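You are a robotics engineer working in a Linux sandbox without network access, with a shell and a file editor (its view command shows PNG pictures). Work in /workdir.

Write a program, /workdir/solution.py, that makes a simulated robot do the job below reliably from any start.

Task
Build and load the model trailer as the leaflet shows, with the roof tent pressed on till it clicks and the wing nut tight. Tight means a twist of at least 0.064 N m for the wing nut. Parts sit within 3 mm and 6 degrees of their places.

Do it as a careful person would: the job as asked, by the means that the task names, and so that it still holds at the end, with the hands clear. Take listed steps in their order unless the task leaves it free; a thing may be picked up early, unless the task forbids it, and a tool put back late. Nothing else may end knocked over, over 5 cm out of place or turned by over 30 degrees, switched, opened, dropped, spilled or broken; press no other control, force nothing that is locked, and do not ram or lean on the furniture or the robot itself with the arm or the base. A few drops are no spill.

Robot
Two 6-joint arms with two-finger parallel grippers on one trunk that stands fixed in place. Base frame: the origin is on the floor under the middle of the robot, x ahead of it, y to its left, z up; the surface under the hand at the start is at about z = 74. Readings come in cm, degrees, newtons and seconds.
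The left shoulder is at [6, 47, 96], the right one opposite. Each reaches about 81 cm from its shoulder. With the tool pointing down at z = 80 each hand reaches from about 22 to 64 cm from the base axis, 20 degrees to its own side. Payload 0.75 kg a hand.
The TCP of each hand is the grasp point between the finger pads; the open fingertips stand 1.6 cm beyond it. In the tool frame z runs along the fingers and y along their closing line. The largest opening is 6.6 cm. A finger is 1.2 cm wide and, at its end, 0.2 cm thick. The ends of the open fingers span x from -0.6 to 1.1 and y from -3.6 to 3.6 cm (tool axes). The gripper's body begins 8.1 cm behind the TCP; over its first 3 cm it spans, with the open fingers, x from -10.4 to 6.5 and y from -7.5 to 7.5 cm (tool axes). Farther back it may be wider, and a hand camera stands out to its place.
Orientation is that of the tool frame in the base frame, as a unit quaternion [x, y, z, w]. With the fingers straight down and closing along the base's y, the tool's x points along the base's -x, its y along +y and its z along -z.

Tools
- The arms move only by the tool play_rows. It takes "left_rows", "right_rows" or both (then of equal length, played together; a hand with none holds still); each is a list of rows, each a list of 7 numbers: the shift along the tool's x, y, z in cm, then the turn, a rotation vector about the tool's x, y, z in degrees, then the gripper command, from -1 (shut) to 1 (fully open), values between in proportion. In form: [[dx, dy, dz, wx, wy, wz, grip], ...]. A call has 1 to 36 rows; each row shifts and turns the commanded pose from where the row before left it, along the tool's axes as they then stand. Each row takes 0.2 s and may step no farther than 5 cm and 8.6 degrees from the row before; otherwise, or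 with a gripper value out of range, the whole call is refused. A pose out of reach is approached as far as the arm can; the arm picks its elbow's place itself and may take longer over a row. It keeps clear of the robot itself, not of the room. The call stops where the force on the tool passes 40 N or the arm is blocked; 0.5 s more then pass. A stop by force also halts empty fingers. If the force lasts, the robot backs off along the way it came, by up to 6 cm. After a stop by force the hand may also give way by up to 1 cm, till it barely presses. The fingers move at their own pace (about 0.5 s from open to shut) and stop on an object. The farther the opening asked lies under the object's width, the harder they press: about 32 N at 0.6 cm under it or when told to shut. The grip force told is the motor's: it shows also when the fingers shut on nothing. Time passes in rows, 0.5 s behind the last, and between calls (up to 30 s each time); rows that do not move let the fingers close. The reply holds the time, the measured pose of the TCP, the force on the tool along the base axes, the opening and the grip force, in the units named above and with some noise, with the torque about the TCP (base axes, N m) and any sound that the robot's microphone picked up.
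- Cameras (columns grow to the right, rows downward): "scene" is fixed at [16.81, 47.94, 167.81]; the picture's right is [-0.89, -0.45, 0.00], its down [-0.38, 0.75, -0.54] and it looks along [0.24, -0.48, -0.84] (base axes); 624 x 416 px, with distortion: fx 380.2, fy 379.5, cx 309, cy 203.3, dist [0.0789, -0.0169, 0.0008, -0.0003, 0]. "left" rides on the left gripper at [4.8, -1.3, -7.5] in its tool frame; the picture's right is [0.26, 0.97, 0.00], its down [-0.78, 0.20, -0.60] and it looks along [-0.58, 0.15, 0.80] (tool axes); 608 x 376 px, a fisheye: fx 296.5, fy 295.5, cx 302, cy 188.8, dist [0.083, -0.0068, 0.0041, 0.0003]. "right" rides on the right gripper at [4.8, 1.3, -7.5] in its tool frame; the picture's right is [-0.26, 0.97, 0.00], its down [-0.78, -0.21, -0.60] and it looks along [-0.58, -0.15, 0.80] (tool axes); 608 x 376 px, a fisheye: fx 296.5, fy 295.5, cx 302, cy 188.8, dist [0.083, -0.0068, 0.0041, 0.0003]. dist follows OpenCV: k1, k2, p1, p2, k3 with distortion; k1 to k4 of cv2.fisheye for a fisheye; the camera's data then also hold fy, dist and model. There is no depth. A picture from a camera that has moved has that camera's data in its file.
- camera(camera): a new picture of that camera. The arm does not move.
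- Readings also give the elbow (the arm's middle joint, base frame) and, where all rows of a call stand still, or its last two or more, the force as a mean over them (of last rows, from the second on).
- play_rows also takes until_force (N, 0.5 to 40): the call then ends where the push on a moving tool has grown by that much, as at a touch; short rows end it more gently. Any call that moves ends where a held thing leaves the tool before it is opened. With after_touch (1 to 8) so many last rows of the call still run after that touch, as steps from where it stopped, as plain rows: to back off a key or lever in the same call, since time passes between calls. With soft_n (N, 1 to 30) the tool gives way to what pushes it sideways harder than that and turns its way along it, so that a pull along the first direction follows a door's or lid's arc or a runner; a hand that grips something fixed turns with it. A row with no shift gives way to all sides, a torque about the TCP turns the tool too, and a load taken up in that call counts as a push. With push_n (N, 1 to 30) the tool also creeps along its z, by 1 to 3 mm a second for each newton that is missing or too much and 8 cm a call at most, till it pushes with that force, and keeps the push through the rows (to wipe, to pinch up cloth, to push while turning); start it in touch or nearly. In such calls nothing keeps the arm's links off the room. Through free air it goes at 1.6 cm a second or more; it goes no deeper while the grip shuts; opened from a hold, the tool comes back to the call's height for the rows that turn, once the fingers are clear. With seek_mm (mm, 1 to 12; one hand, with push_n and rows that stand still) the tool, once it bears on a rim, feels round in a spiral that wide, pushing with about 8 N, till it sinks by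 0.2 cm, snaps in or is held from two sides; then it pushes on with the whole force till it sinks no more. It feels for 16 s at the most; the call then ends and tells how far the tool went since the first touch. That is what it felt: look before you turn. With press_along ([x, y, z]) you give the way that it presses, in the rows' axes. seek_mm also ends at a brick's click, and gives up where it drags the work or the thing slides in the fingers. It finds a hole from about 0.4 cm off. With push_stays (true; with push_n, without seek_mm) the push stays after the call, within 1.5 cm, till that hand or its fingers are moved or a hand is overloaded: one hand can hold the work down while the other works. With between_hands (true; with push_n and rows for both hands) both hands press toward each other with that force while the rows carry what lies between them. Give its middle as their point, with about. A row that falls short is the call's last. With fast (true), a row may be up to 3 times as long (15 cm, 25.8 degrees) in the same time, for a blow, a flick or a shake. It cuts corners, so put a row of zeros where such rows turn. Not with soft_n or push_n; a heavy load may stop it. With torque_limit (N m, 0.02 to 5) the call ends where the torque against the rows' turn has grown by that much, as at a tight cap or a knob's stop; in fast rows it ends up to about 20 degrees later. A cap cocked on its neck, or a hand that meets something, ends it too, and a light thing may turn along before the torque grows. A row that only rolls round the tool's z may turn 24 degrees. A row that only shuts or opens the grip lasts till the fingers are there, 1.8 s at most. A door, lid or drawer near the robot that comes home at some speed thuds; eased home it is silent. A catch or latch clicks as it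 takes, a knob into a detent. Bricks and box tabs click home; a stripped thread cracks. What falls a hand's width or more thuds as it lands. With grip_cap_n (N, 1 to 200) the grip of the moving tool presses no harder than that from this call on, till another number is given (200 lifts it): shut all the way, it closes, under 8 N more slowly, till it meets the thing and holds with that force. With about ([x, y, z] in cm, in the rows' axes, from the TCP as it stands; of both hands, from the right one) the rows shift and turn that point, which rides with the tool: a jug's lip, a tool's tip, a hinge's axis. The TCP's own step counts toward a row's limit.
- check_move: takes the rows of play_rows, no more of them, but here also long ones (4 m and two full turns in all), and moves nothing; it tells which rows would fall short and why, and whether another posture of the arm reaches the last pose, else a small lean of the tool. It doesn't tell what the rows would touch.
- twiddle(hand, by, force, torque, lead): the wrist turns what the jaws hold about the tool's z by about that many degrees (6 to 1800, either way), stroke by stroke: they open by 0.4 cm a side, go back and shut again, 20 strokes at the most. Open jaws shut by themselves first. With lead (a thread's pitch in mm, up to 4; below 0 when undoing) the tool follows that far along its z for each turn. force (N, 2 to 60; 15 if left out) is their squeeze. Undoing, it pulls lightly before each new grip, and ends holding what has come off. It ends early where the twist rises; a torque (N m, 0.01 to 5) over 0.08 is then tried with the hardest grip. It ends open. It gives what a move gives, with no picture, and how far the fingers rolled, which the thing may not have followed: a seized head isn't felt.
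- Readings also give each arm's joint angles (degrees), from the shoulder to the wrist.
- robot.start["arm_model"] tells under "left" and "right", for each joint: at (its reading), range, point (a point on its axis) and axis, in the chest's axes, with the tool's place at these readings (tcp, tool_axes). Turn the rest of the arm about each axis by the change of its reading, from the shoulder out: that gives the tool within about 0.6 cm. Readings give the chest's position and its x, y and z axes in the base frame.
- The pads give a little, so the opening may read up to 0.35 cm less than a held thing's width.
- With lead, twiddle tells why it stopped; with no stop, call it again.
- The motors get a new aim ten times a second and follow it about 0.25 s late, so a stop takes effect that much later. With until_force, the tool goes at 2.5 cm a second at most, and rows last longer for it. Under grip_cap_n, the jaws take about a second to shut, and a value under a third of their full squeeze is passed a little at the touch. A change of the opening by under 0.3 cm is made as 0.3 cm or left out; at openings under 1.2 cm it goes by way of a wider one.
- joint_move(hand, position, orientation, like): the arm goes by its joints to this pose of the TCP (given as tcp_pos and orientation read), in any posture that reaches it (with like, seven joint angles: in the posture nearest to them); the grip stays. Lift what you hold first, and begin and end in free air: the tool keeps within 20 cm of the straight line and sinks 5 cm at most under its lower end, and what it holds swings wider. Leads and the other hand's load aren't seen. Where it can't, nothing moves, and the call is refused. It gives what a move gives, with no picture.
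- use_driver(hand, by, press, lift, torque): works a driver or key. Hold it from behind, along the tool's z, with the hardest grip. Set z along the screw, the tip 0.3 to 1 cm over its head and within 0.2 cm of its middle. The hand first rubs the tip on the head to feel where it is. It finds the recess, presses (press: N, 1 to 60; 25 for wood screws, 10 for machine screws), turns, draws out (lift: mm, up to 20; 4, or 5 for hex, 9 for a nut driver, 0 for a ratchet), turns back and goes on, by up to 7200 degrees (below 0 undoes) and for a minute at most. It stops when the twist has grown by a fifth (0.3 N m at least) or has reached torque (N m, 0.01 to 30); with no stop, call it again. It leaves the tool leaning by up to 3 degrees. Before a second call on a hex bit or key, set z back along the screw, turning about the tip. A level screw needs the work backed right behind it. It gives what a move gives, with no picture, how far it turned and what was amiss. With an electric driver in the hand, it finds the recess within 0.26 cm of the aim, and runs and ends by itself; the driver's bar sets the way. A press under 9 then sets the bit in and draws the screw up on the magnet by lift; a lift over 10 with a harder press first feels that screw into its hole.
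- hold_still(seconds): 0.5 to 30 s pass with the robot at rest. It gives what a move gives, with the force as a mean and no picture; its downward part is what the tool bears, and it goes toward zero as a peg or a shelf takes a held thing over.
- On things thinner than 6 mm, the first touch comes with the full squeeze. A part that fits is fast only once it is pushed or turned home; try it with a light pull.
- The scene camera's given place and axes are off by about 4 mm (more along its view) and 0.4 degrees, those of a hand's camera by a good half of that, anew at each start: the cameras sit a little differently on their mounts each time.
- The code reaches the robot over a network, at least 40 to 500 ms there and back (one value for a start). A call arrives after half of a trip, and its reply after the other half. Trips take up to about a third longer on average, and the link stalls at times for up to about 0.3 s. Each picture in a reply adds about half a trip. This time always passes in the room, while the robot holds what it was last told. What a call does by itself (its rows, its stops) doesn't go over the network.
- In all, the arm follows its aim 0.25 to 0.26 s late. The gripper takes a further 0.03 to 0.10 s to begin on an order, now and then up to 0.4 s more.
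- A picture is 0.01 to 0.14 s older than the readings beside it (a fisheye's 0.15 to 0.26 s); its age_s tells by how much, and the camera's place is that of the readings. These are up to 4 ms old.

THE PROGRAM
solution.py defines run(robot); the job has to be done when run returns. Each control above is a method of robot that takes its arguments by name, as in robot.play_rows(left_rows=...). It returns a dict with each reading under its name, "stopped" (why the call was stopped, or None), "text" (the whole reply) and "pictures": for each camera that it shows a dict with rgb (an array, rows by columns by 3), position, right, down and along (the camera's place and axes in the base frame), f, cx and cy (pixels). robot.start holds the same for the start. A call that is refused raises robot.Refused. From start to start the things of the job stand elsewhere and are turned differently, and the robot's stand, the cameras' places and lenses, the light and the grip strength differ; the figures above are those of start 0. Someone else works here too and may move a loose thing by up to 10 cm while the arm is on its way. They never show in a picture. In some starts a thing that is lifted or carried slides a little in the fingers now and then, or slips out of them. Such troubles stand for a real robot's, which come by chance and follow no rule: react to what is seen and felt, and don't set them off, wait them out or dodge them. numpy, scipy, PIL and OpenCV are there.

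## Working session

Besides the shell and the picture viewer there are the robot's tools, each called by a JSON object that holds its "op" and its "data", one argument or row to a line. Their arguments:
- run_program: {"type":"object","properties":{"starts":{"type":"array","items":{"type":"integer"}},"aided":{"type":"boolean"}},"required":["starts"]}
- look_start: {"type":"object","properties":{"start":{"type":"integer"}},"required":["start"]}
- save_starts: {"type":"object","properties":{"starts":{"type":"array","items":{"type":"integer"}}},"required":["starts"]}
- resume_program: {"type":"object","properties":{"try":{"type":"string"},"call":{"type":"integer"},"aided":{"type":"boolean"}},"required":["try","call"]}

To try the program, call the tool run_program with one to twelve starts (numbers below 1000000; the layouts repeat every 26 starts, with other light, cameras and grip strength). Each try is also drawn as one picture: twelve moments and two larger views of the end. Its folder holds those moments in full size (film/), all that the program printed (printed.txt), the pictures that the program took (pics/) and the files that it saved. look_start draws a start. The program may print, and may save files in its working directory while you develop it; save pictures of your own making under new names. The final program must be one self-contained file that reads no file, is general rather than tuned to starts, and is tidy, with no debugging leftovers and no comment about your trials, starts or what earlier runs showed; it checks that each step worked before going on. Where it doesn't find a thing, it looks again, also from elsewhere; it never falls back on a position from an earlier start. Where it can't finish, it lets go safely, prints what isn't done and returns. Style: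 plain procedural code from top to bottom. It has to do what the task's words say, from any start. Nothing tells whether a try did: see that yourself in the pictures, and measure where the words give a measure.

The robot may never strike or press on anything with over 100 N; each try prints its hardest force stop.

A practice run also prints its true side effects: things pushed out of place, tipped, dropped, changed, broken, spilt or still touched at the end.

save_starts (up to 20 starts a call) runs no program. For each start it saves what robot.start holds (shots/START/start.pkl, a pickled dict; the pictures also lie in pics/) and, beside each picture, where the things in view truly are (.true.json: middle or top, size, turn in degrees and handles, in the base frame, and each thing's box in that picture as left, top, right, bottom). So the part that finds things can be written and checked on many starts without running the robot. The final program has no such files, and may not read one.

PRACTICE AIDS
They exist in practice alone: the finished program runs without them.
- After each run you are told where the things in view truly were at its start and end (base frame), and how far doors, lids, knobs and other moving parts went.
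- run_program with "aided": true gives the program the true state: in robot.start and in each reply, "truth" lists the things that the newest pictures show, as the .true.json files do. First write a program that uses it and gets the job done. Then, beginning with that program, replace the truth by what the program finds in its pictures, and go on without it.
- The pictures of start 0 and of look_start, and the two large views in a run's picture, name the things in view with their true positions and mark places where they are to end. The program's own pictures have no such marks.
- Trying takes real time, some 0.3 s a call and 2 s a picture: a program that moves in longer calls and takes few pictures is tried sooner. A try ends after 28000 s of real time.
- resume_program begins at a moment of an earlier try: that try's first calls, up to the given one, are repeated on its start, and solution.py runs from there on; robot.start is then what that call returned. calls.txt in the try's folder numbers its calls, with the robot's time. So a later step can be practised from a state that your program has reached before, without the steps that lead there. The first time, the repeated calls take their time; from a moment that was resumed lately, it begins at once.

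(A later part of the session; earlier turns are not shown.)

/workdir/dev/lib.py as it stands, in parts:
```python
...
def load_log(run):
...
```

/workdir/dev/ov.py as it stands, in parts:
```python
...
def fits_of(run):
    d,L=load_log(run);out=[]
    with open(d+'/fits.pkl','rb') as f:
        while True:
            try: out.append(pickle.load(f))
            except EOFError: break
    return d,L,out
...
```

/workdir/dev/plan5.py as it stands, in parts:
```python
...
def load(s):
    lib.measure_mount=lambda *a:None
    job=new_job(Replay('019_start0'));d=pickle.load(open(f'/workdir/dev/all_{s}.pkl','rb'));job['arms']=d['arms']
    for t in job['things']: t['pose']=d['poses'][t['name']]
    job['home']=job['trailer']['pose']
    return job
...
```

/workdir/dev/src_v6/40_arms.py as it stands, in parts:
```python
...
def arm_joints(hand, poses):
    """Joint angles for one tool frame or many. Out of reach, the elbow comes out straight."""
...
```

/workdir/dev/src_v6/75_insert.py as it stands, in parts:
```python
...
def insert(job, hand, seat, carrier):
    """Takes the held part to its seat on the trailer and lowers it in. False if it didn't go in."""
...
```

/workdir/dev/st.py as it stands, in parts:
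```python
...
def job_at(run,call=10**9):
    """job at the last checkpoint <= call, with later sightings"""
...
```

```bash
cd /workdir; cat src/45_space.py src/60_plan.py
```

```text
# ---------------------------------------------------------------------------------------------
# Free space: a map of how high things stand, against which the hand and its load are checked.
# ---------------------------------------------------------------------------------------------
CELL, MAP_CORNER, MAP_SIZE = 0.1, np.array([10, -75]), (900, 1500)
MARGINS = (0.1, 0.3, 0.6, 1.2, 2.0)
TRUNK = [block(10, 17.5, -75, 75, 70, 85)] + [block(10, 19.3, s * 39, s * 57, 70, 88) for s in SIDES]


def skin(solids, spacing):
    """Points spread over the surfaces of convex solids."""
    points = []
    for corners in solids:
        for a, b, c in corners[ConvexHull(corners).simplices]:
            n = int(max(np.linalg.norm([b - a, c - a, c - b], axis=1)) / spacing * 1.5) + 1
            i, j = np.nonzero(np.add.outer(np.arange(n + 1), np.arange(n + 1)) <= n)
            points.append(a + np.outer(i, b - a) / n + np.outer(j, c - a) / n)
    points = np.concatenate([*solids, *points])
    return points[np.unique(np.round(points / spacing), axis=0, return_index=True)[1]]


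def gripper_model():
    """The fingers and the housing as shapes, and surface points of a finger and of the gripper's body."""
    finger = finger_solids(1)
    tip, root = skin([np.concatenate(finger)], 0.25), skin(finger, 0.6)
    body = [block(-2.2, 2.2, -7.5, 7.5, -10.2, -7.0), block(3.6, 6.5, -3.6, 3.6, -11, -6.8),
            block(-10.4, 6.5, -3.2, 3.2, -15, -9.6), block(-3.5, 3.5, -3.5, 3.5, -24, -9.6)]
    return {"fingers": {side: make_shape(finger_solids(side)) for side in SIDES}, "housing": make_shape(body, spacing=5),
            "finger": np.vstack([tip[tip[:, 2] > -2], root[root[:, 2] < -2]]), "body": skin(body, 1.2)}


def height_map(job, without=(), bottoms=(0, np.inf)):
    """For each of the margins, the height of the things when they are grown by that margin.
    Only solids count whose bottoms lie between the given heights."""
    heights = np.full(MAP_SIZE, job["board"]["pose"][2, 3] - BOARD_THICK, np.float32)
    solids = [carry(thing["pose"], solid) for thing in job["things"] for solid in thing["shape"]["solids"]
              if thing["pose"] is not None and thing["name"] not in without]
    solids = [solid for solid in TRUNK + solids if bottoms[0] < solid[:, 2].min() < bottoms[1]]
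    for solid in sorted(solids, key=lambda solid: solid[:, 2].max()):
        cells = np.round((solid[:, 1::-1] - MAP_CORNER[::-1]) / CELL).astype(np.int32)
        cv2.fillConvexPoly(heights, cv2.convexHull(cells), float(solid[:, 2].max()))
    grown, kernels = [], [cv2.getStructuringElement(kind, (3, 3)) for kind in (cv2.MORPH_CROSS, cv2.MORPH_RECT)]
    for step in range(1, round(MARGINS[-1] / CELL) + 1):
        heights = cv2.dilate(heights, kernels[step % 2])
        if round(step * CELL, 2) in MARGINS:
            grown.append(heights + step * CELL)
    return grown


def heights_over(heights, points):
    cells = np.clip(np.round((points[:, :2] - MAP_CORNER) / CELL).astype(int), 0, np.array(MAP_SIZE) - 1)
    return points[:, 2] - heights[cells[:, 0], cells[:, 1]]


def headroom(heights, points):
    """How far the lowest of the points lies above a height map."""
    return heights_over(heights, points).min()


def finger_points(job, *openings):
    finger = job["gripper"]["finger"]
    return np.vstack([(finger + (0, opening / 2, 0)) * (1, side, 1) for side in SIDES for opening in openings])


def clearance(job, space, pose, fingers):
    """0 if the hand at this pose would touch something, up to 3 with ample room."""
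    fingers, body = carry(pose, fingers), carry(pose, job["gripper"]["body"])
    level = 0
    while level < 3 and headroom(space[level], fingers) > 0 and headroom(space[level + 2], body) > 0:
        level += 1
    return level


def limb_points(job, hand, joints):
    """Points on an arm from its elbow to its fingertips."""
    tool = arm_pose(hand, joints)
    forearm = np.linspace(backed(tool, HAND_LENGTH)[:3, 3], elbow_pose(hand, joints)[:3, 3], 8)
    gripper = np.vstack([job["gripper"]["body"][::3], finger_points(job, WIDE_OPEN)[::9]])
    return np.vstack([carry(tool, gripper), *(forearm[:, None] + 5 * unit(slab(1, 1, -1, 1)))])


def within_reach(hand, pose):
    """The pose, drawn level toward the shoulder as far as the arm needs it."""
    wrist = pose[:3, 3] - HAND_LENGTH * pose[:3, 2] - SHOULDERS[hand]
    allowed = np.sqrt(max(59.5**2 - wrist[2] ** 2, 1)) / np.hypot(wrist[0], wrist[1])
    return frame((*wrist[:2] * min(0, allowed - 1), 0)) @ pose


def travel_path(job, hand, goal):
    """Joint angles of the lowest way to a pose that keeps well above everything: up, across, down."""
    arm, start = job["arms"][hand], tool_pose(job, hand)
    load = arm["load"]
    heights = height_map(job, [load["name"]] if load else [])[-1]
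    points = [finger_points(job, arm["width"], arm["opening"])[::5], job["gripper"]["body"][::2]]
    points = np.vstack(points + ([carry(arm["hold"], load["skin"])] if load else []))
    ends = []
    for pose in (start, goal):
        rise = max(0.0, -headroom(heights, carry(pose, points)) + 0.3)
        ends.append(within_reach(hand, raised(pose, rise)) if rise else pose)
    for level in min(end[2, 3] for end in ends) + np.arange(0, 30, 2.0):
        up, over = (within_reach(hand, raised(end, level - end[2, 3])) if level > end[2, 3] else end for end in ends)
        across = swing_path(hand, arm_joints(hand, up), arm_joints(hand, over))
        if all(headroom(heights, carry(arm_pose(hand, joints), points)) > -0.3 for joints in across):
            break
    corners = [(start, ends[0]), (ends[0], up), None, (over, ends[1]), (ends[1], goal)]
    return [joints for pair in corners if pair is None or gap(*pair)[0] > 0.05
            for joints in (line_path(hand, *pair) if pair else across)]


def travel(job, hand, goal):
    """Takes a hand to a pose, after the other one has made way."""
    if not job["arms"][other_hand(hand)]["parked"]:
        park(job, other_hand(hand))
    job["arms"][hand]["parked"] = False
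    return follow(job, hand, travel_path(job, hand, goal))


def pointing(yaw, lean=0.0, toward=0.0):
    """The tool pointing down, then leaning toward a bearing. At yaw 0 its camera faces away from the robot."""
    return turn(2, toward) @ turn(1, -lean) @ turn(2, yaw - toward) @ turn(1, 180)


def park(job, hand):
    side = 1 if hand == "left" else -1
    job["arms"][hand]["parked"] = True
    return follow(job, hand, travel_path(job, hand, frame((32, 42 * side, 100)) @ pointing(0)))


# ---------------------------------------------------------------------------------------------
# Planning: which hand takes a part how, and where it sets it down on the way if it has to.
# ---------------------------------------------------------------------------------------------
FINGERTIP = np.array([0.4, 0, 1.66])
HAND_CORNERS = np.array([(-0.1, 0, 1.66), (0.92, 0, 1.66), (6.9, 0, -6.3), (-10.8, 0, -9.1)])
ACROSS_X, ACROSS_Y, ACROSS_Z = [turn(2, 90)], [np.eye(4)], [turn(0, 90)]
ALL_ROUND, ASKEW = [turn(2, angle) for angle in range(0, 180, 15)], [turn(0, s * 13) for s in SIDES]
MAKESHIFT = 4.0  # the cost of a grip that only serves to take a part to a better spot or to the other hand
FLAT_GRIPS = ((0.15, MAKESHIFT), (0.0, MAKESHIFT + 1))  # the depths and costs of grips on a thin part that lies flat
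GRIPS = {  # closing lines, the width there, points to hold, how far the fingertips go past them, and a cost
    "trailer": [(ACROSS_Y, 1.36, [(-8.2, 3.3, -2.05)], 0.7, 0)],
    "tank": [(ACROSS_Y, 4.2, [(0, 0, 1.85)], 0.3, 0), (ACROSS_X, 5.6, [(0, 0, 1.85)], 0.3, 0.4),
             (ACROSS_Y, 4.2, [(s * 1.7, 0, 2.3) for s in SIDES], 0.3, 1.5),
             (ACROSS_X, 5.6, [(0, s * 1.0, 2.3) for s in SIDES], 0.3, 1.9), (ALL_ROUND, 1.36, [(0, 0, 3.7)], 0.15, MAKESHIFT)],
    "cooler": [(ACROSS_Y, 4.1, [(0, 0, 1.9)], 0.3, 0), (ACROSS_X, 5.5, [(0, 0, 1.9)], 0.3, 0.4),
               (ACROSS_Y, 4.1, [(s * 1.7, 0, 2.3) for s in SIDES], 0.3, 1.5),
               (ACROSS_X, 5.5, [(0, s * 1.0, 2.3) for s in SIDES], 0.3, 1.9)],
    "chest": [(ACROSS_Y, 3.45, [(0, 0, 1.65)], 0.25, 0), (ACROSS_X, 5.8, [(0, 0, 1.65)], 0.25, 0.6),
              (ACROSS_Y, 3.5, [(s * 1.8, 0, 1.9) for s in SIDES], 0.25, 1.5)],
    "can": [(ACROSS_Y, 1.58, [(0, 0, 2.6)], 0.2, 0), (ACROSS_X, 3.36, [(0, 0, 2.5), (0, 0, 1.2)], 0.1, 0.1),
            (ACROSS_Z, 4.47, [(0, 0, 2.23)], 0.15, 0.5)],
    "bottle": [(ALL_ROUND, 2.16, [(0, 0, 2.2), (0, 0, 1.2)], 0.3, 0), (ACROSS_Z, 4.38, [(0, 0, 2.19)], 0.3, 0.5)],
    "mudguard": [(ACROSS_Y, 2.6, [(0, 0, 2.05)], 0.5, 0), (ACROSS_Y, 2.6, [(s * 1.8, 0, 2.05) for s in SIDES], 0.5, 1.2),
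                 (ASKEW, 2.6, [(0, 0, 2.05)], 0.7, MAKESHIFT), (ACROSS_Y, 2.6, [(s * 4.4, 0, 0.12) for s in SIDES], 0.5, MAKESHIFT),
                 (ACROSS_Z, 0.23, [(s * 4.5, 0, 0.12) for s in SIDES], 0.2, MAKESHIFT)],
    "side": [(ACROSS_Y, 0.56, [(x, 0, 1.7) for x in (0, -2, 2, -4, 4, -6.7, 6.7)], 0.5, 0),
             *((ACROSS_Z, 2.72, [(x, 0, 1.36) for x in (0, -3.6, 3.6, -7.5, 7.5)], depth, cost) for depth, cost in FLAT_GRIPS)],
    "end": [*((ACROSS_Y, 0.56, [(x, 0, z) for x in (0, -1.6, 1.6, -4, 4)], 0.5, cost) for z, cost in ((1.7, 0), (2.3, 0.3))),
            *((ACROSS_Z, 2.72, [(x, 0, 1.36) for x in (-1.4, 1.4, -4.5, 4.5)], depth, cost) for depth, cost in FLAT_GRIPS)],
    "hoop": [(ACROSS_Y, 0.86, [(x, 0, 6.9) for x in (0, -1.8, 1.8, -5.2, 5.2)], 0.7, 0),
             *((ACROSS_X, 0.86, [(s * 5.6, 0, z) for s in SIDES for z in (2.2, 4.8)], 0.15 + depth, cost) for depth, cost in FLAT_GRIPS),
             *((ACROSS_Z, 0.83, [(x, 0, 6.92) for x in (0, -1.8, 1.8)], 0.15 + depth, cost) for depth, cost in FLAT_GRIPS)],
    "rack": [(ACROSS_X, 0.45, [(x, y, 0.85) for x in (-5.07, 5.07) for y in (0, -2.2, 2.2)], 0.45, 0)],
    "wheel": [(ALL_ROUND, 5.66, [(0, 0, 1.1)], 0.35, 0)],
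    "tent": [(ACROSS_Y, 5.18, [(0, 0, 1.45)], 0.35, 0), (ACROSS_Y, 5.18, [(s * 2.9, 0, 1.45) for s in SIDES], 0.35, 1.5),
             (ACROSS_Z, 2.38, [(s * 3.0, t * 1.4, 1.19) for s in SIDES for t in SIDES], 0.3, MAKESHIFT)],
    "nut": [(ACROSS_X, 3.02, [(0, 0, 1.1)], 0.65, 0), (ACROSS_X, 3.02, [(0, 0, 1.3)], 0.2, 1.5),
            (ACROSS_Y, 1.26, [(0, 0, 0.6)], 0.25, 1.0)]}
LET_GO = {"mudguard": 0.5, "nut": 0.45}  # how high over its seat the hand stops lowering a part
CRAMPED = (7.0, 1.0, 0.3, 0.0)
PLAY_TO_TAKE, PLAY_TO_LEAVE, RELAY_COST, HANDOVER_COST = 0.8, 0.4, 2.0, 14.0
HANDOVER_RUN = 14  # how far the hands come and go straight at a handover
IN_THE_AIR = np.array([frame((x, y, 102), rotation) for x in (31, 38) for y in (-8, 0, 8)
                       for rotation in Rotation.random(3000, random_state=0).as_matrix()])
TABLE_EDGE, STRIP = -21.0, -19.2  # along the board's x: the table's edge, and a line on the table before the board


def strikes_body(points):
    """Whether any of these points in the tool's frame lies within the gripper's body."""
    x, z = points[:, 0], points[:, 2]
    return np.any((-11 < x) & (x < 7) & (z < np.where(x < -2.8, -9, -6.3)))


def grasps_of(kind, points):
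    """The tool's frames in the part's frame, with the widths that they hold and their costs."""
    leans, tip = np.r_[-60:61:5, 70:291:10], FINGERTIP * (0.25 if kind == "nut" else 1, 1, 1)
    entries = [(frame(point) @ line @ turn(2, flip) @ turn(1, 180 + lean) @ frame((0, 0, depth) - tip),
                width, cost + 0.1 * np.hypot(*point[:2]))
               for lines, width, holds, depth, cost in GRIPS[kind]
               for line in lines for flip in (0, 180) for point in holds for lean in leans]
    entries = [entry for entry in entries if not strikes_body(carry(inverse(entry[0]), points[::3]))]
    return dict(zip(("poses", "widths", "costs"), map(np.array, zip(*entries))))


def hold_costs(poses, part, lift=3.0):
    """For each pose of a part, each hand and each grasp: how hard it is to hold the part so and lift it."""
    grasps = part["grasps"]
    costs = np.full((len(poses), len(HANDS), len(grasps["costs"])), np.inf)
    for pose, row in zip(poses, costs):
        upward = pose[2] @ grasps["poses"]
        lean = np.degrees(np.arccos(np.clip(-upward[:, 2], -1, 1)))
        usable = (lean < 56) & (np.abs(upward[:, 1]) < 0.45)
        usable &= (upward[:, :3] @ HAND_CORNERS.T).min(1) + upward[:, 3] > carry(pose, part["skin"])[:, 2].min() + 0.1
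        tools = pose @ grasps["poses"][usable]
        for k, hand in enumerate(HANDS):
            row[k, usable] = strain(hand, np.stack([tools, raised(tools, lift)])).mean(0)
        row += (lean / 45) ** 2 + grasps["costs"] / 2
    return costs


def seat_costs(poses, part):
    """The same for poses on the trailer, where the nut has to be held by its wings from straight above."""
    grasps = part["grasps"]
    if part["kind"] != "nut":
        return np.where(grasps["costs"] < MAKESHIFT, hold_costs(poses, part), np.inf)
    axial = (grasps["poses"][:, 2, 2] < -0.999) & (grasps["widths"] == grasps["widths"].max())
    return np.where(axial, hold_costs(poses, part, 1.0), np.inf)


def likenesses(part, pose):
    """The poses in which a part looks and fits the same."""
    step = 15 if part["kind"] in (*ROUND, "nut") else 360 if part["kind"] == "rack" else 180
    return [pose @ turn(2, angle) for angle in range(0, 360, step)]


def relay_poses(job, part, space):
    """Free poses for a part, upright or lying as it does now: some where both hands reach, some near it."""
    board, up = job["board"]["pose"], part["pose"][2, :3]
    lanes = np.r_[np.arange(-12.5, 13, 1.5), [] if part["kind"] in ROUND else STRIP]
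    spots = carry(board, [(x, y, 0) for x in lanes for y in np.arange(-38.5, 39, 1.5)])
    spots[:, 2] = ground_height(job, spots)
    shared = np.max([np.linalg.norm((spots - SHOULDERS[hand])[:, :2], axis=1) for hand in HANDS], axis=0)
    near = np.linalg.norm(spots - part["pose"][:3, 3], axis=1) + 99 * (spots[:, 2] < board[2, 3])
    rests = [] if part["kind"] in ("side", "end", "hoop") else [np.eye(4)]
    if up[2] < 0.7:
        axis = np.eye(3)[np.abs(up).argmax()] * np.sign(up[np.abs(up).argmax()])
        rests.append(frame(rotation=Rotation.align_vectors([(0, 0, 1)], [axis])[0].as_matrix()))
    poses = []
    for rest in rests:
        rest = rest @ frame(-part["skin"].mean(0))
        rest = raised(rest, -carry(rest, part["skin"])[:, 2].min())
        turned = [turn(2, yaw_of(board) + yaw) @ rest for yaw in range(0, 360, 15)]
        outlines = [carry(pose, np.vstack([part["skin"][::3], *part["shape"]["solids"]])) * (1, 1, 0) for pose in turned]
        for order, count in ((shared, 4), (near, 2)):
            taken = []
            for spot in spots[np.argsort(order)]:
                level = 2 if spot[2] == board[2, 3] else 1
                if any(np.linalg.norm(spot - other) < 4 for other in taken) or headroom(space[level], spot[None]) < -0.7:
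                    continue
                free = [frame(spot) @ pose for pose, outline in zip(turned, outlines)
                        if headroom(space[level], spot + outline) > -0.7 and ground_height(job, spot + outline).min() == spot[2]]
                poses, taken = poses + free, taken + [spot] * bool(free)
                if len(taken) == count:
                    break
    return poses


def cramping(job, space, part, pose, index, play):
    """What it costs for lack of room to have the open fingers round a part, at one of its grasps."""
    top = carry(pose, part["skin"])[:, 2].max()
    width, pose = part["grasps"]["widths"][index], pose @ part["grasps"]["poses"][index]
    fingers = finger_points(job, min(WIDE_OPEN, width + play))
    if not all(clearance(job, space, raised(backed(pose, distance), 0.3), fingers[::4]) for distance in (3, 6)):
        return np.inf
    between = carry(pose, finger_points(job, 0, width / 2)[::3])
    if np.any((between[:, 2] > top + 1.5) & (heights_over(space[0], between) < 0)):
        return np.inf
    level = clearance(job, space, pose, fingers)
    if level == 0 and clearance(job, space, raised(pose, 0.25), finger_points(job, width + play / 2)) == 0:
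        return np.inf
    return CRAMPED[level]


def move_of(part, hand, index, goal, then):
    """A hand takes the part to a goal; then is "seat", "rest" or the move of the other hand that takes it over."""
    return {"hand": hand, "grasp": part["grasps"]["poses"][index], "width": part["grasps"]["widths"][index],
            "goal": goal, "then": then}


def air_costs(move):
    """How hard it is for a hand to come to its grasp from its own side, with the part at each pose in the air."""
    tools, side = IN_THE_AIR @ move["grasp"], 1 if move["hand"] == "left" else -1
    usable, costs = (side * tools[:, 1, 2] < -0.45) & (tools[:, 2, 2] < 0.1), np.full(len(tools), np.inf, np.float32)
    costs[usable] = strain(move["hand"], np.stack([tools[usable], backed(tools[usable], HANDOVER_RUN)])).mean(0)
    return costs


def handover(job, move, takers):
    """Completes a move by the best of the takers: moves of the other hand with their costs. Gives its cost too."""
    def sweep(move, runs):
        points = np.vstack([finger_points(job, move["width"] + 1)[::3], job["gripper"]["body"][::2]])
        return np.vstack([carry(backed(move["grasp"], run), points) for run in runs])

    giving, giver = air_costs(move), KDTree(sweep(move, (0, 3, 6)))
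    options = [((giving + costs).min(), (giving + costs).argmin(), taker) for costs, taker in takers]
    for cost, at, taker in sorted((option for option in options if option[0] < np.inf), key=lambda option: option[0]):
        if all(giver.query(sweep(taker, [run]), distance_upper_bound=1.7)[0].min() == np.inf for run in (0, 3, 6)):
            return cost, {**move, "goal": IN_THE_AIR[at], "then": taker}
    return np.inf, None


def takers_of(job, space, part, goals):
    """For each hand, its best moves after a handover: to the seat, or else back to the other hand."""
    grasps, costs, takers = part["grasps"], 1.5 * seat_costs(goals, part), {hand: [] for hand in HANDS}
    for k, hand in enumerate(HANDS):
        for index in np.argsort(costs[:, k].min(0))[:150]:
            move = move_of(part, hand, index, goals[costs[:, k, index].argmin()], "seat")
            cost = costs[:, k, index].min() + cramping(job, space, part, move["goal"], index, PLAY_TO_LEAVE)
            takers[hand] += [(cost + air_costs(move), move)] if cost < np.inf else []
    usual = np.flatnonzero((grasps["costs"] < MAKESHIFT) & (grasps["poses"][:, 2, 2] < -0.7))
    for hand in [hand for hand in HANDS if not takers[hand]]:
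        for index in usual[::1 + len(usual) // 100]:
            cost, move = handover(job, move_of(part, hand, index, None, None), takers[other_hand(hand)])
            takers[hand] += [(cost + RELAY_COST + air_costs(move), move)] if move else []
    return takers


def plan_move(job, part, goals):
    """The first move of the cheapest way of a part to one of some poses, or None if there is no way.
    Node 0 is where the part is; then come the goals, a handover in the air, and the spots to rest it on."""
    grasps, space = part["grasps"], height_map(job, [part["name"]])
    poses = [part["pose"], *goals, np.eye(4), *relay_poses(job, part, space)]
    costs, air, first = hold_costs(poses, part), 1 + len(goals), 2 + len(goals)
    for hand, grasp in part["failed"]:
        unlike = np.linalg.norm((grasps["poses"] - grasp) * (1, 1, 1, 0.3), axis=(1, 2))
        costs[0, HANDS.index(hand)] += np.exp(-(unlike / 0.6) ** 2)
    costs[1:air], costs[air] = 1.5 * seat_costs(goals, part), HANDOVER_COST
    checked, takers, handovers = np.zeros(costs.shape[::2], bool), {}, {}
    while True:
        values = [np.r_[np.inf, np.zeros(air), np.full(len(poses) - first, np.inf)]]
        for _ in range(2):
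            onward = (costs + values[-1][:, None, None]).min(0)
            values.append(np.r_[values[0][:first], (costs[first:] + onward).min((1, 2)) + RELAY_COST])
        node, legs, unchecked = 0, [], set()
        for value in values[::-1]:
            onward = costs + value[:, None, None]
            totals = costs[node] + onward.min(0)
            ranked = [(node, onward[:, hand, grasp].argmin(), hand, grasp, totals[hand, grasp])
                      for hand, grasp in zip(*np.unravel_index(np.argsort(totals, axis=None)[:40], totals.shape))
                      if totals[hand, grasp] < np.inf]
            if not ranked:
                return None
            legs.append(ranked[0])
            if not checked[ranked[0][:2], ranked[0][3]].all():
                unchecked |= {(end, grasp) for *ends, _, grasp, _ in ranked for end in ends if not checked[end, grasp]}
            node = ranked[0][1]
            if node < first:
                break
        if not unchecked:
            _, node, hand, grasp, cost = legs[0]
            trace("  plan", cost, [int(leg[1] >= air) + int(leg[1] > air) for leg in legs], len(handovers))
            if node == air:
                return handovers[hand, grasp]
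            return move_of(part, HANDS[hand], grasp, poses[node], "seat" if node < air else "rest")
        for node, grasp in {(node, grasp) for node, grasp in unchecked if node != air}:
            play = PLAY_TO_LEAVE if 0 < node < air else PLAY_TO_TAKE
            costs[node, :, grasp] += cramping(job, space, part, poses[node], grasp, play)
            checked[node, grasp] = True
        for _, grasp in unchecked if all(node == air for node, _ in unchecked) else ():
            takers = takers or takers_of(job, space, part, goals)
            for k, hand in enumerate(HANDS):
                cost, handovers[k, grasp] = handover(job, move_of(part, hand, grasp, None, None), takers[other_hand(hand)])
                costs[air, k, grasp] += cost
            checked[air, grasp] = True


def free_shifts(job, part):
    """The level shifts, shortest first, that take a part near the ground to a free spot without pushing anything."""
    points = carry(raised(part["pose"], 0.5), part["skin"])
    beside = height_map(job, [part["name"]], (0, points[:, 2].max()))[0]
    touching = (heights_over(beside, points) < 0).sum()
    for distance, bearing in product(range(1, 13), range(0, 360, 20)):
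        way = np.arange(distance, 0, -0.5)[:, None] * turn(2, bearing)[:3, 0]
        if headroom(beside, points + way[0]) > 0 and all((heights_over(beside, points + shift) < 0).sum() <= touching for shift in way):
            yield way[0]


def way_out(job, part):
    """The shortest shift that takes a part on the ground from under an overhang, or None."""
    points, ground = carry(part["pose"], part["skin"]), job["board"]["pose"][2, 3]
    above = height_map(job, [part["name"]], (ground + 2.5, np.inf))[1]
    outline = points * (1, 1, 0) + (0, 0, ground + 1.8)
    if points[:, 2].min() > ground + 2 or headroom(above, outline) > 0:
        return None
    return next((shift for shift in free_shifts(job, part) if headroom(above, outline + shift) > 0), None)


def grip_cost(job, space, part, pose):
    """The cost of the best way to grip a part at a pose."""
    costs, best = hold_costs([pose], part)[0].min(0), np.inf
    for index in np.argsort(costs)[:60]:
        if costs[index] < best:
            best = min(best, costs[index] + cramping(job, space, part, pose, index, PLAY_TO_TAKE))
    return best


def better_spots(job, part):
    """The shifts over the board or table after which a part is easier to grip, best first."""
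    space, points = height_map(job, [part["name"]]), carry(part["pose"], part["skin"])
    now, ground, options = grip_cost(job, space, part, part["pose"]), ground_height(job, points).min(), []
    for shift in free_shifts(job, part):
        distance, there = np.linalg.norm(shift), points + 1.2 * shift
        on_table = carry(inverse(job["board"]["pose"]), there)[:, 0].min() > TABLE_EDGE
        if round(distance) % 2 == 0 and on_table and ground_height(job, there).min() >= ground:
            options.append((grip_cost(job, space, part, frame(shift) @ part["pose"]) + 0.15 * distance, shift))
    return [shift for cost, shift in sorted(options, key=lambda option: option[0]) if cost < now - 1]
```

```bash
cd /workdir/dev; cat st.py | head -40; cat > /tmp/q2.py <<'E'
import sys; sys.path.insert(0,'/workdir/dev')
from st import *
d,L=load_log('026_start145')
for c in (1066,1072,1074,1075): print(c, L[c][2]['text'][:600].replace('\n',' | '))
job=job_at('026_start145',1036)
a=job['arms']['right']; print(a['offsets'],a['bias'], job['trailer']['pose'])
import ov
d,L,F=ov.fits_of('026_start145')
for f in F:
    if f['call'] in (1061,1067,1073,1076): print(f['call'],f['label'],f['tool'][:3,3],f['pose'][:3,3],np.round(arm_joints('right',f['tool']),1), np.round(f['tool'][:3,2],3))
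E
python3 /tmp/q2.py
```

```text
from lib import *
def job_at(run,call=10**9):
    """job at the last checkpoint <= call, with later sightings"""
    d,L=load_log(run)
    n=max(k for k in (int(p.split('_')[-1][:-4]) for p in _g.glob(d+'/ck_*.pkl')) if k<=call)
    kept=pickle.load(open(f'{d}/ck_{n}.pkl','rb'))
    global measure_mount
    import lib
    old=lib.measure_mount;lib.measure_mount=lambda *a:None
    class R: start=L[0][2]
    job=lib.new_job(R);lib.measure_mount=old
    poses=kept.pop('poses');job.update(kept)
    for p in job['lenses'].values(): p['rgb']=np.zeros((376,608,3),np.uint8)
    for a in job['arms'].values(): a.setdefault('posts',[])
    for t in job['things']: t['pose'],t['seat']=poses[t['name']]
    if call>n and _o.path.exists(d+'/fits.pkl'):
        with open(d+'/fits.pkl','rb') as f:
            while True:
                try: fit=pickle.load(f)
                except EOFError: break
                if n<fit['call']<=call:
                    for t in job['things']: t['pose'],t['seat']=fit['things'][t['name']]
    return job
import glob as _g, os as _o
def thing(job,name): return next(t for t in job['things'] if t['name']==name)
def top(job,out='/workdir/v/a.png',extra=()):
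    h=height_map(job)[0];im=cv2.applyColorMap(np.clip((h-73.5)*22,0,255).astype(np.uint8),cv2.COLORMAP_TURBO)
    for pts,c in extra:
        for p in pts: cv2.circle(im,tuple(np.round((p[1::-1]-MAP_CORNER[::-1])/CELL).astype(int)),1,c,-1)
    im=im[50:750,150:1350][::-1,::-1].copy()
    if out: cv2.imwrite(out,im)
    return im
1066 time: 1850.3 | left_tcp_pos: [30.3, 41.99, 100.05] | left_orientation: [-0.033, 0.999, -0.029, -0.014] | left_wrist_force: [2.6, -1.2, 0.1] | left_torque: [0.03, 0.05, 0.01] | left_gripper_width: 6.58 | left_grip_force: 0.0 | left_joint angles: [8.7, -19.1, 0.0, 121.3, 3.7, 78.9, 11.8] | left_elbow: [1.8, 47.6, 126.3] | right_tcp_pos: [50.32, -15.36, 93.77] | right_orientation: [0.993, -0.117, -0.022, 0.005] | right_wrist_force: [1.8, 2.4, -1.6] | right_torque: [-0.11, 0.12, 0.01] | right_gripper_width: 2.87 | right_grip_force: 32.8 | right_joint angles: [35.1, 44.4, 0.0, 44.8, 1.1, 93.1, -131.5] | right_elbow: [26.6, -32.51
1072 time: 1874.3 | left_tcp_pos: [30.28, 42.0, 100.09] | left_orientation: [-0.035, 0.999, -0.03, -0.013] | left_wrist_force: [1.1, -0.4, 0.5] | left_torque: [0.05, -0.04, 0.01] | left_gripper_width: 6.58 | left_grip_force: 0.0 | left_joint angles: [8.7, -19.3, 0.0, 121.3, 3.8, 78.9, 11.8] | left_elbow: [1.79, 47.7, 126.3] | right_tcp_pos: [50.93, -15.95, 94.05] | right_orientation: [0.991, -0.133, -0.014, 0.012] | right_wrist_force: [-9.9, -7.0, -2.4] | right_torque: [0.07, -0.07, 0.01] | right_gripper_width: 2.87 | right_grip_force: 32.7 | right_joint angles: [34.6, 44.9, 0.0, 43.3, 0.0, 94.0, -130.2] | right_elbow: [26.9, -32
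1074 time: 1876.4 | left_tcp_pos: [30.28, 42.0, 100.1] | left_orientation: [-0.035, 0.999, -0.03, -0.013] | left_wrist_force: [1.9, 0.0, -1.0] | left_torque: [0.05, -0.03, 0.0] | left_gripper_width: 6.58 | left_grip_force: 0.1 | left_joint angles: [8.7, -19.3, 0.0, 121.3, 3.8, 78.9, 11.8] | left_elbow: [1.7, 47.71, 126.28] | right_tcp_pos: [50.6, -16.15, 93.05] | right_orientation: [0.992, -0.12, -0.024, 0.027] | right_wrist_force: [-9.6, -5.4, 5.5] | right_torque: [0.2, -0.04, 0.0] | right_gripper_width: 2.87 | right_grip_force: 33.3 | right_joint angles: [34.9, 45.8, 0.0, 43.5, -0.5, 94.7, -131.4] | right_elbow: [27.1, -32.29, 
1075 time: 1877.9 | left_tcp_pos: [30.28, 42.0, 100.1] | left_orientation: [-0.035, 0.999, -0.03, -0.013] | left_wrist_force: [0.7, 0.4, -1.0] | left_torque: [0.02, 0.0, -0.03] | left_gripper_width: 6.58 | left_grip_force: 0.1 | left_joint angles: [8.7, -19.3, 0.0, 121.3, 3.8, 78.9, 11.8] | left_elbow: [1.7, 47.71, 126.28] | right_tcp_pos: [50.69, -15.99, 93.08] | right_orientation: [0.992, -0.118, -0.028, 0.033] | right_wrist_force: [-9.4, -5.6, 9.3] | right_torque: [0.21, -0.25, -0.01] | right_gripper_width: 2.87 | right_grip_force: 33.0 | right_joint angles: [35.0, 47.3, 0.0, 40.8, -0.7, 96.8, -131.5] | right_elbow: [27.39, -3
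[-0.41 -0.07  0.3  -0.7  -0.42  0.69] [ 0.1  -1.03  2.65  0.7  -2.97 -0.42] [[  0.96   0.27   0.    54.6 ]
 [ -0.27   0.96  -0.01 -10.13]
 [ -0.01   0.01   1.    81.16]
 [  0.     0.     0.     1.  ]]
1061 sight nut 1 [37.48  0.04 76.97] [37.52 -0.15 73.87] [  56.7   56.4   54.6   -1.6   68.2 -107.2] [ 0.03 -0.   -1.  ]
1067 load nut 1 [ 50.72 -15.85  93.68] [ 50.75 -15.87  92.  ] [  34.7   44.3   45.1    0.4   92.7 -130.8] [-0.03 -0.01 -1.  ]
1067 trailer [ 50.72 -15.85  93.68] [ 55.18 -10.58  81.13] [  34.7   44.3   45.1    0.4   92.7 -130.8] [-0.03 -0.01 -1.  ]
1073 load nut 1 [ 51.33 -16.44  93.96] [ 51.42 -16.48  92.35] [  34.2   44.8   43.6   -0.7   93.6 -129.5] [-0.02 -0.03 -1.  ]
1073 trailer [ 51.33 -16.44  93.96] [ 54.56 -10.21  81.07] [  34.2   44.8   43.6   -0.7   93.6 -129.5] [-0.02 -0.03 -1.  ]
1076 load nut 1 [ 51.09 -16.48  92.99] [ 51.1  -16.58  91.32] [  34.6   47.2   41.1   -1.4   96.3 -130.8] [-0.05 -0.07 -1.  ]
1076 trailer [ 51.09 -16.48  92.99] [ 54.59 -10.16  81.12] [  34.6   47.2   41.1   -1.4   96.3 -130.8] [-0.05 -0.07 -1.  ]
```

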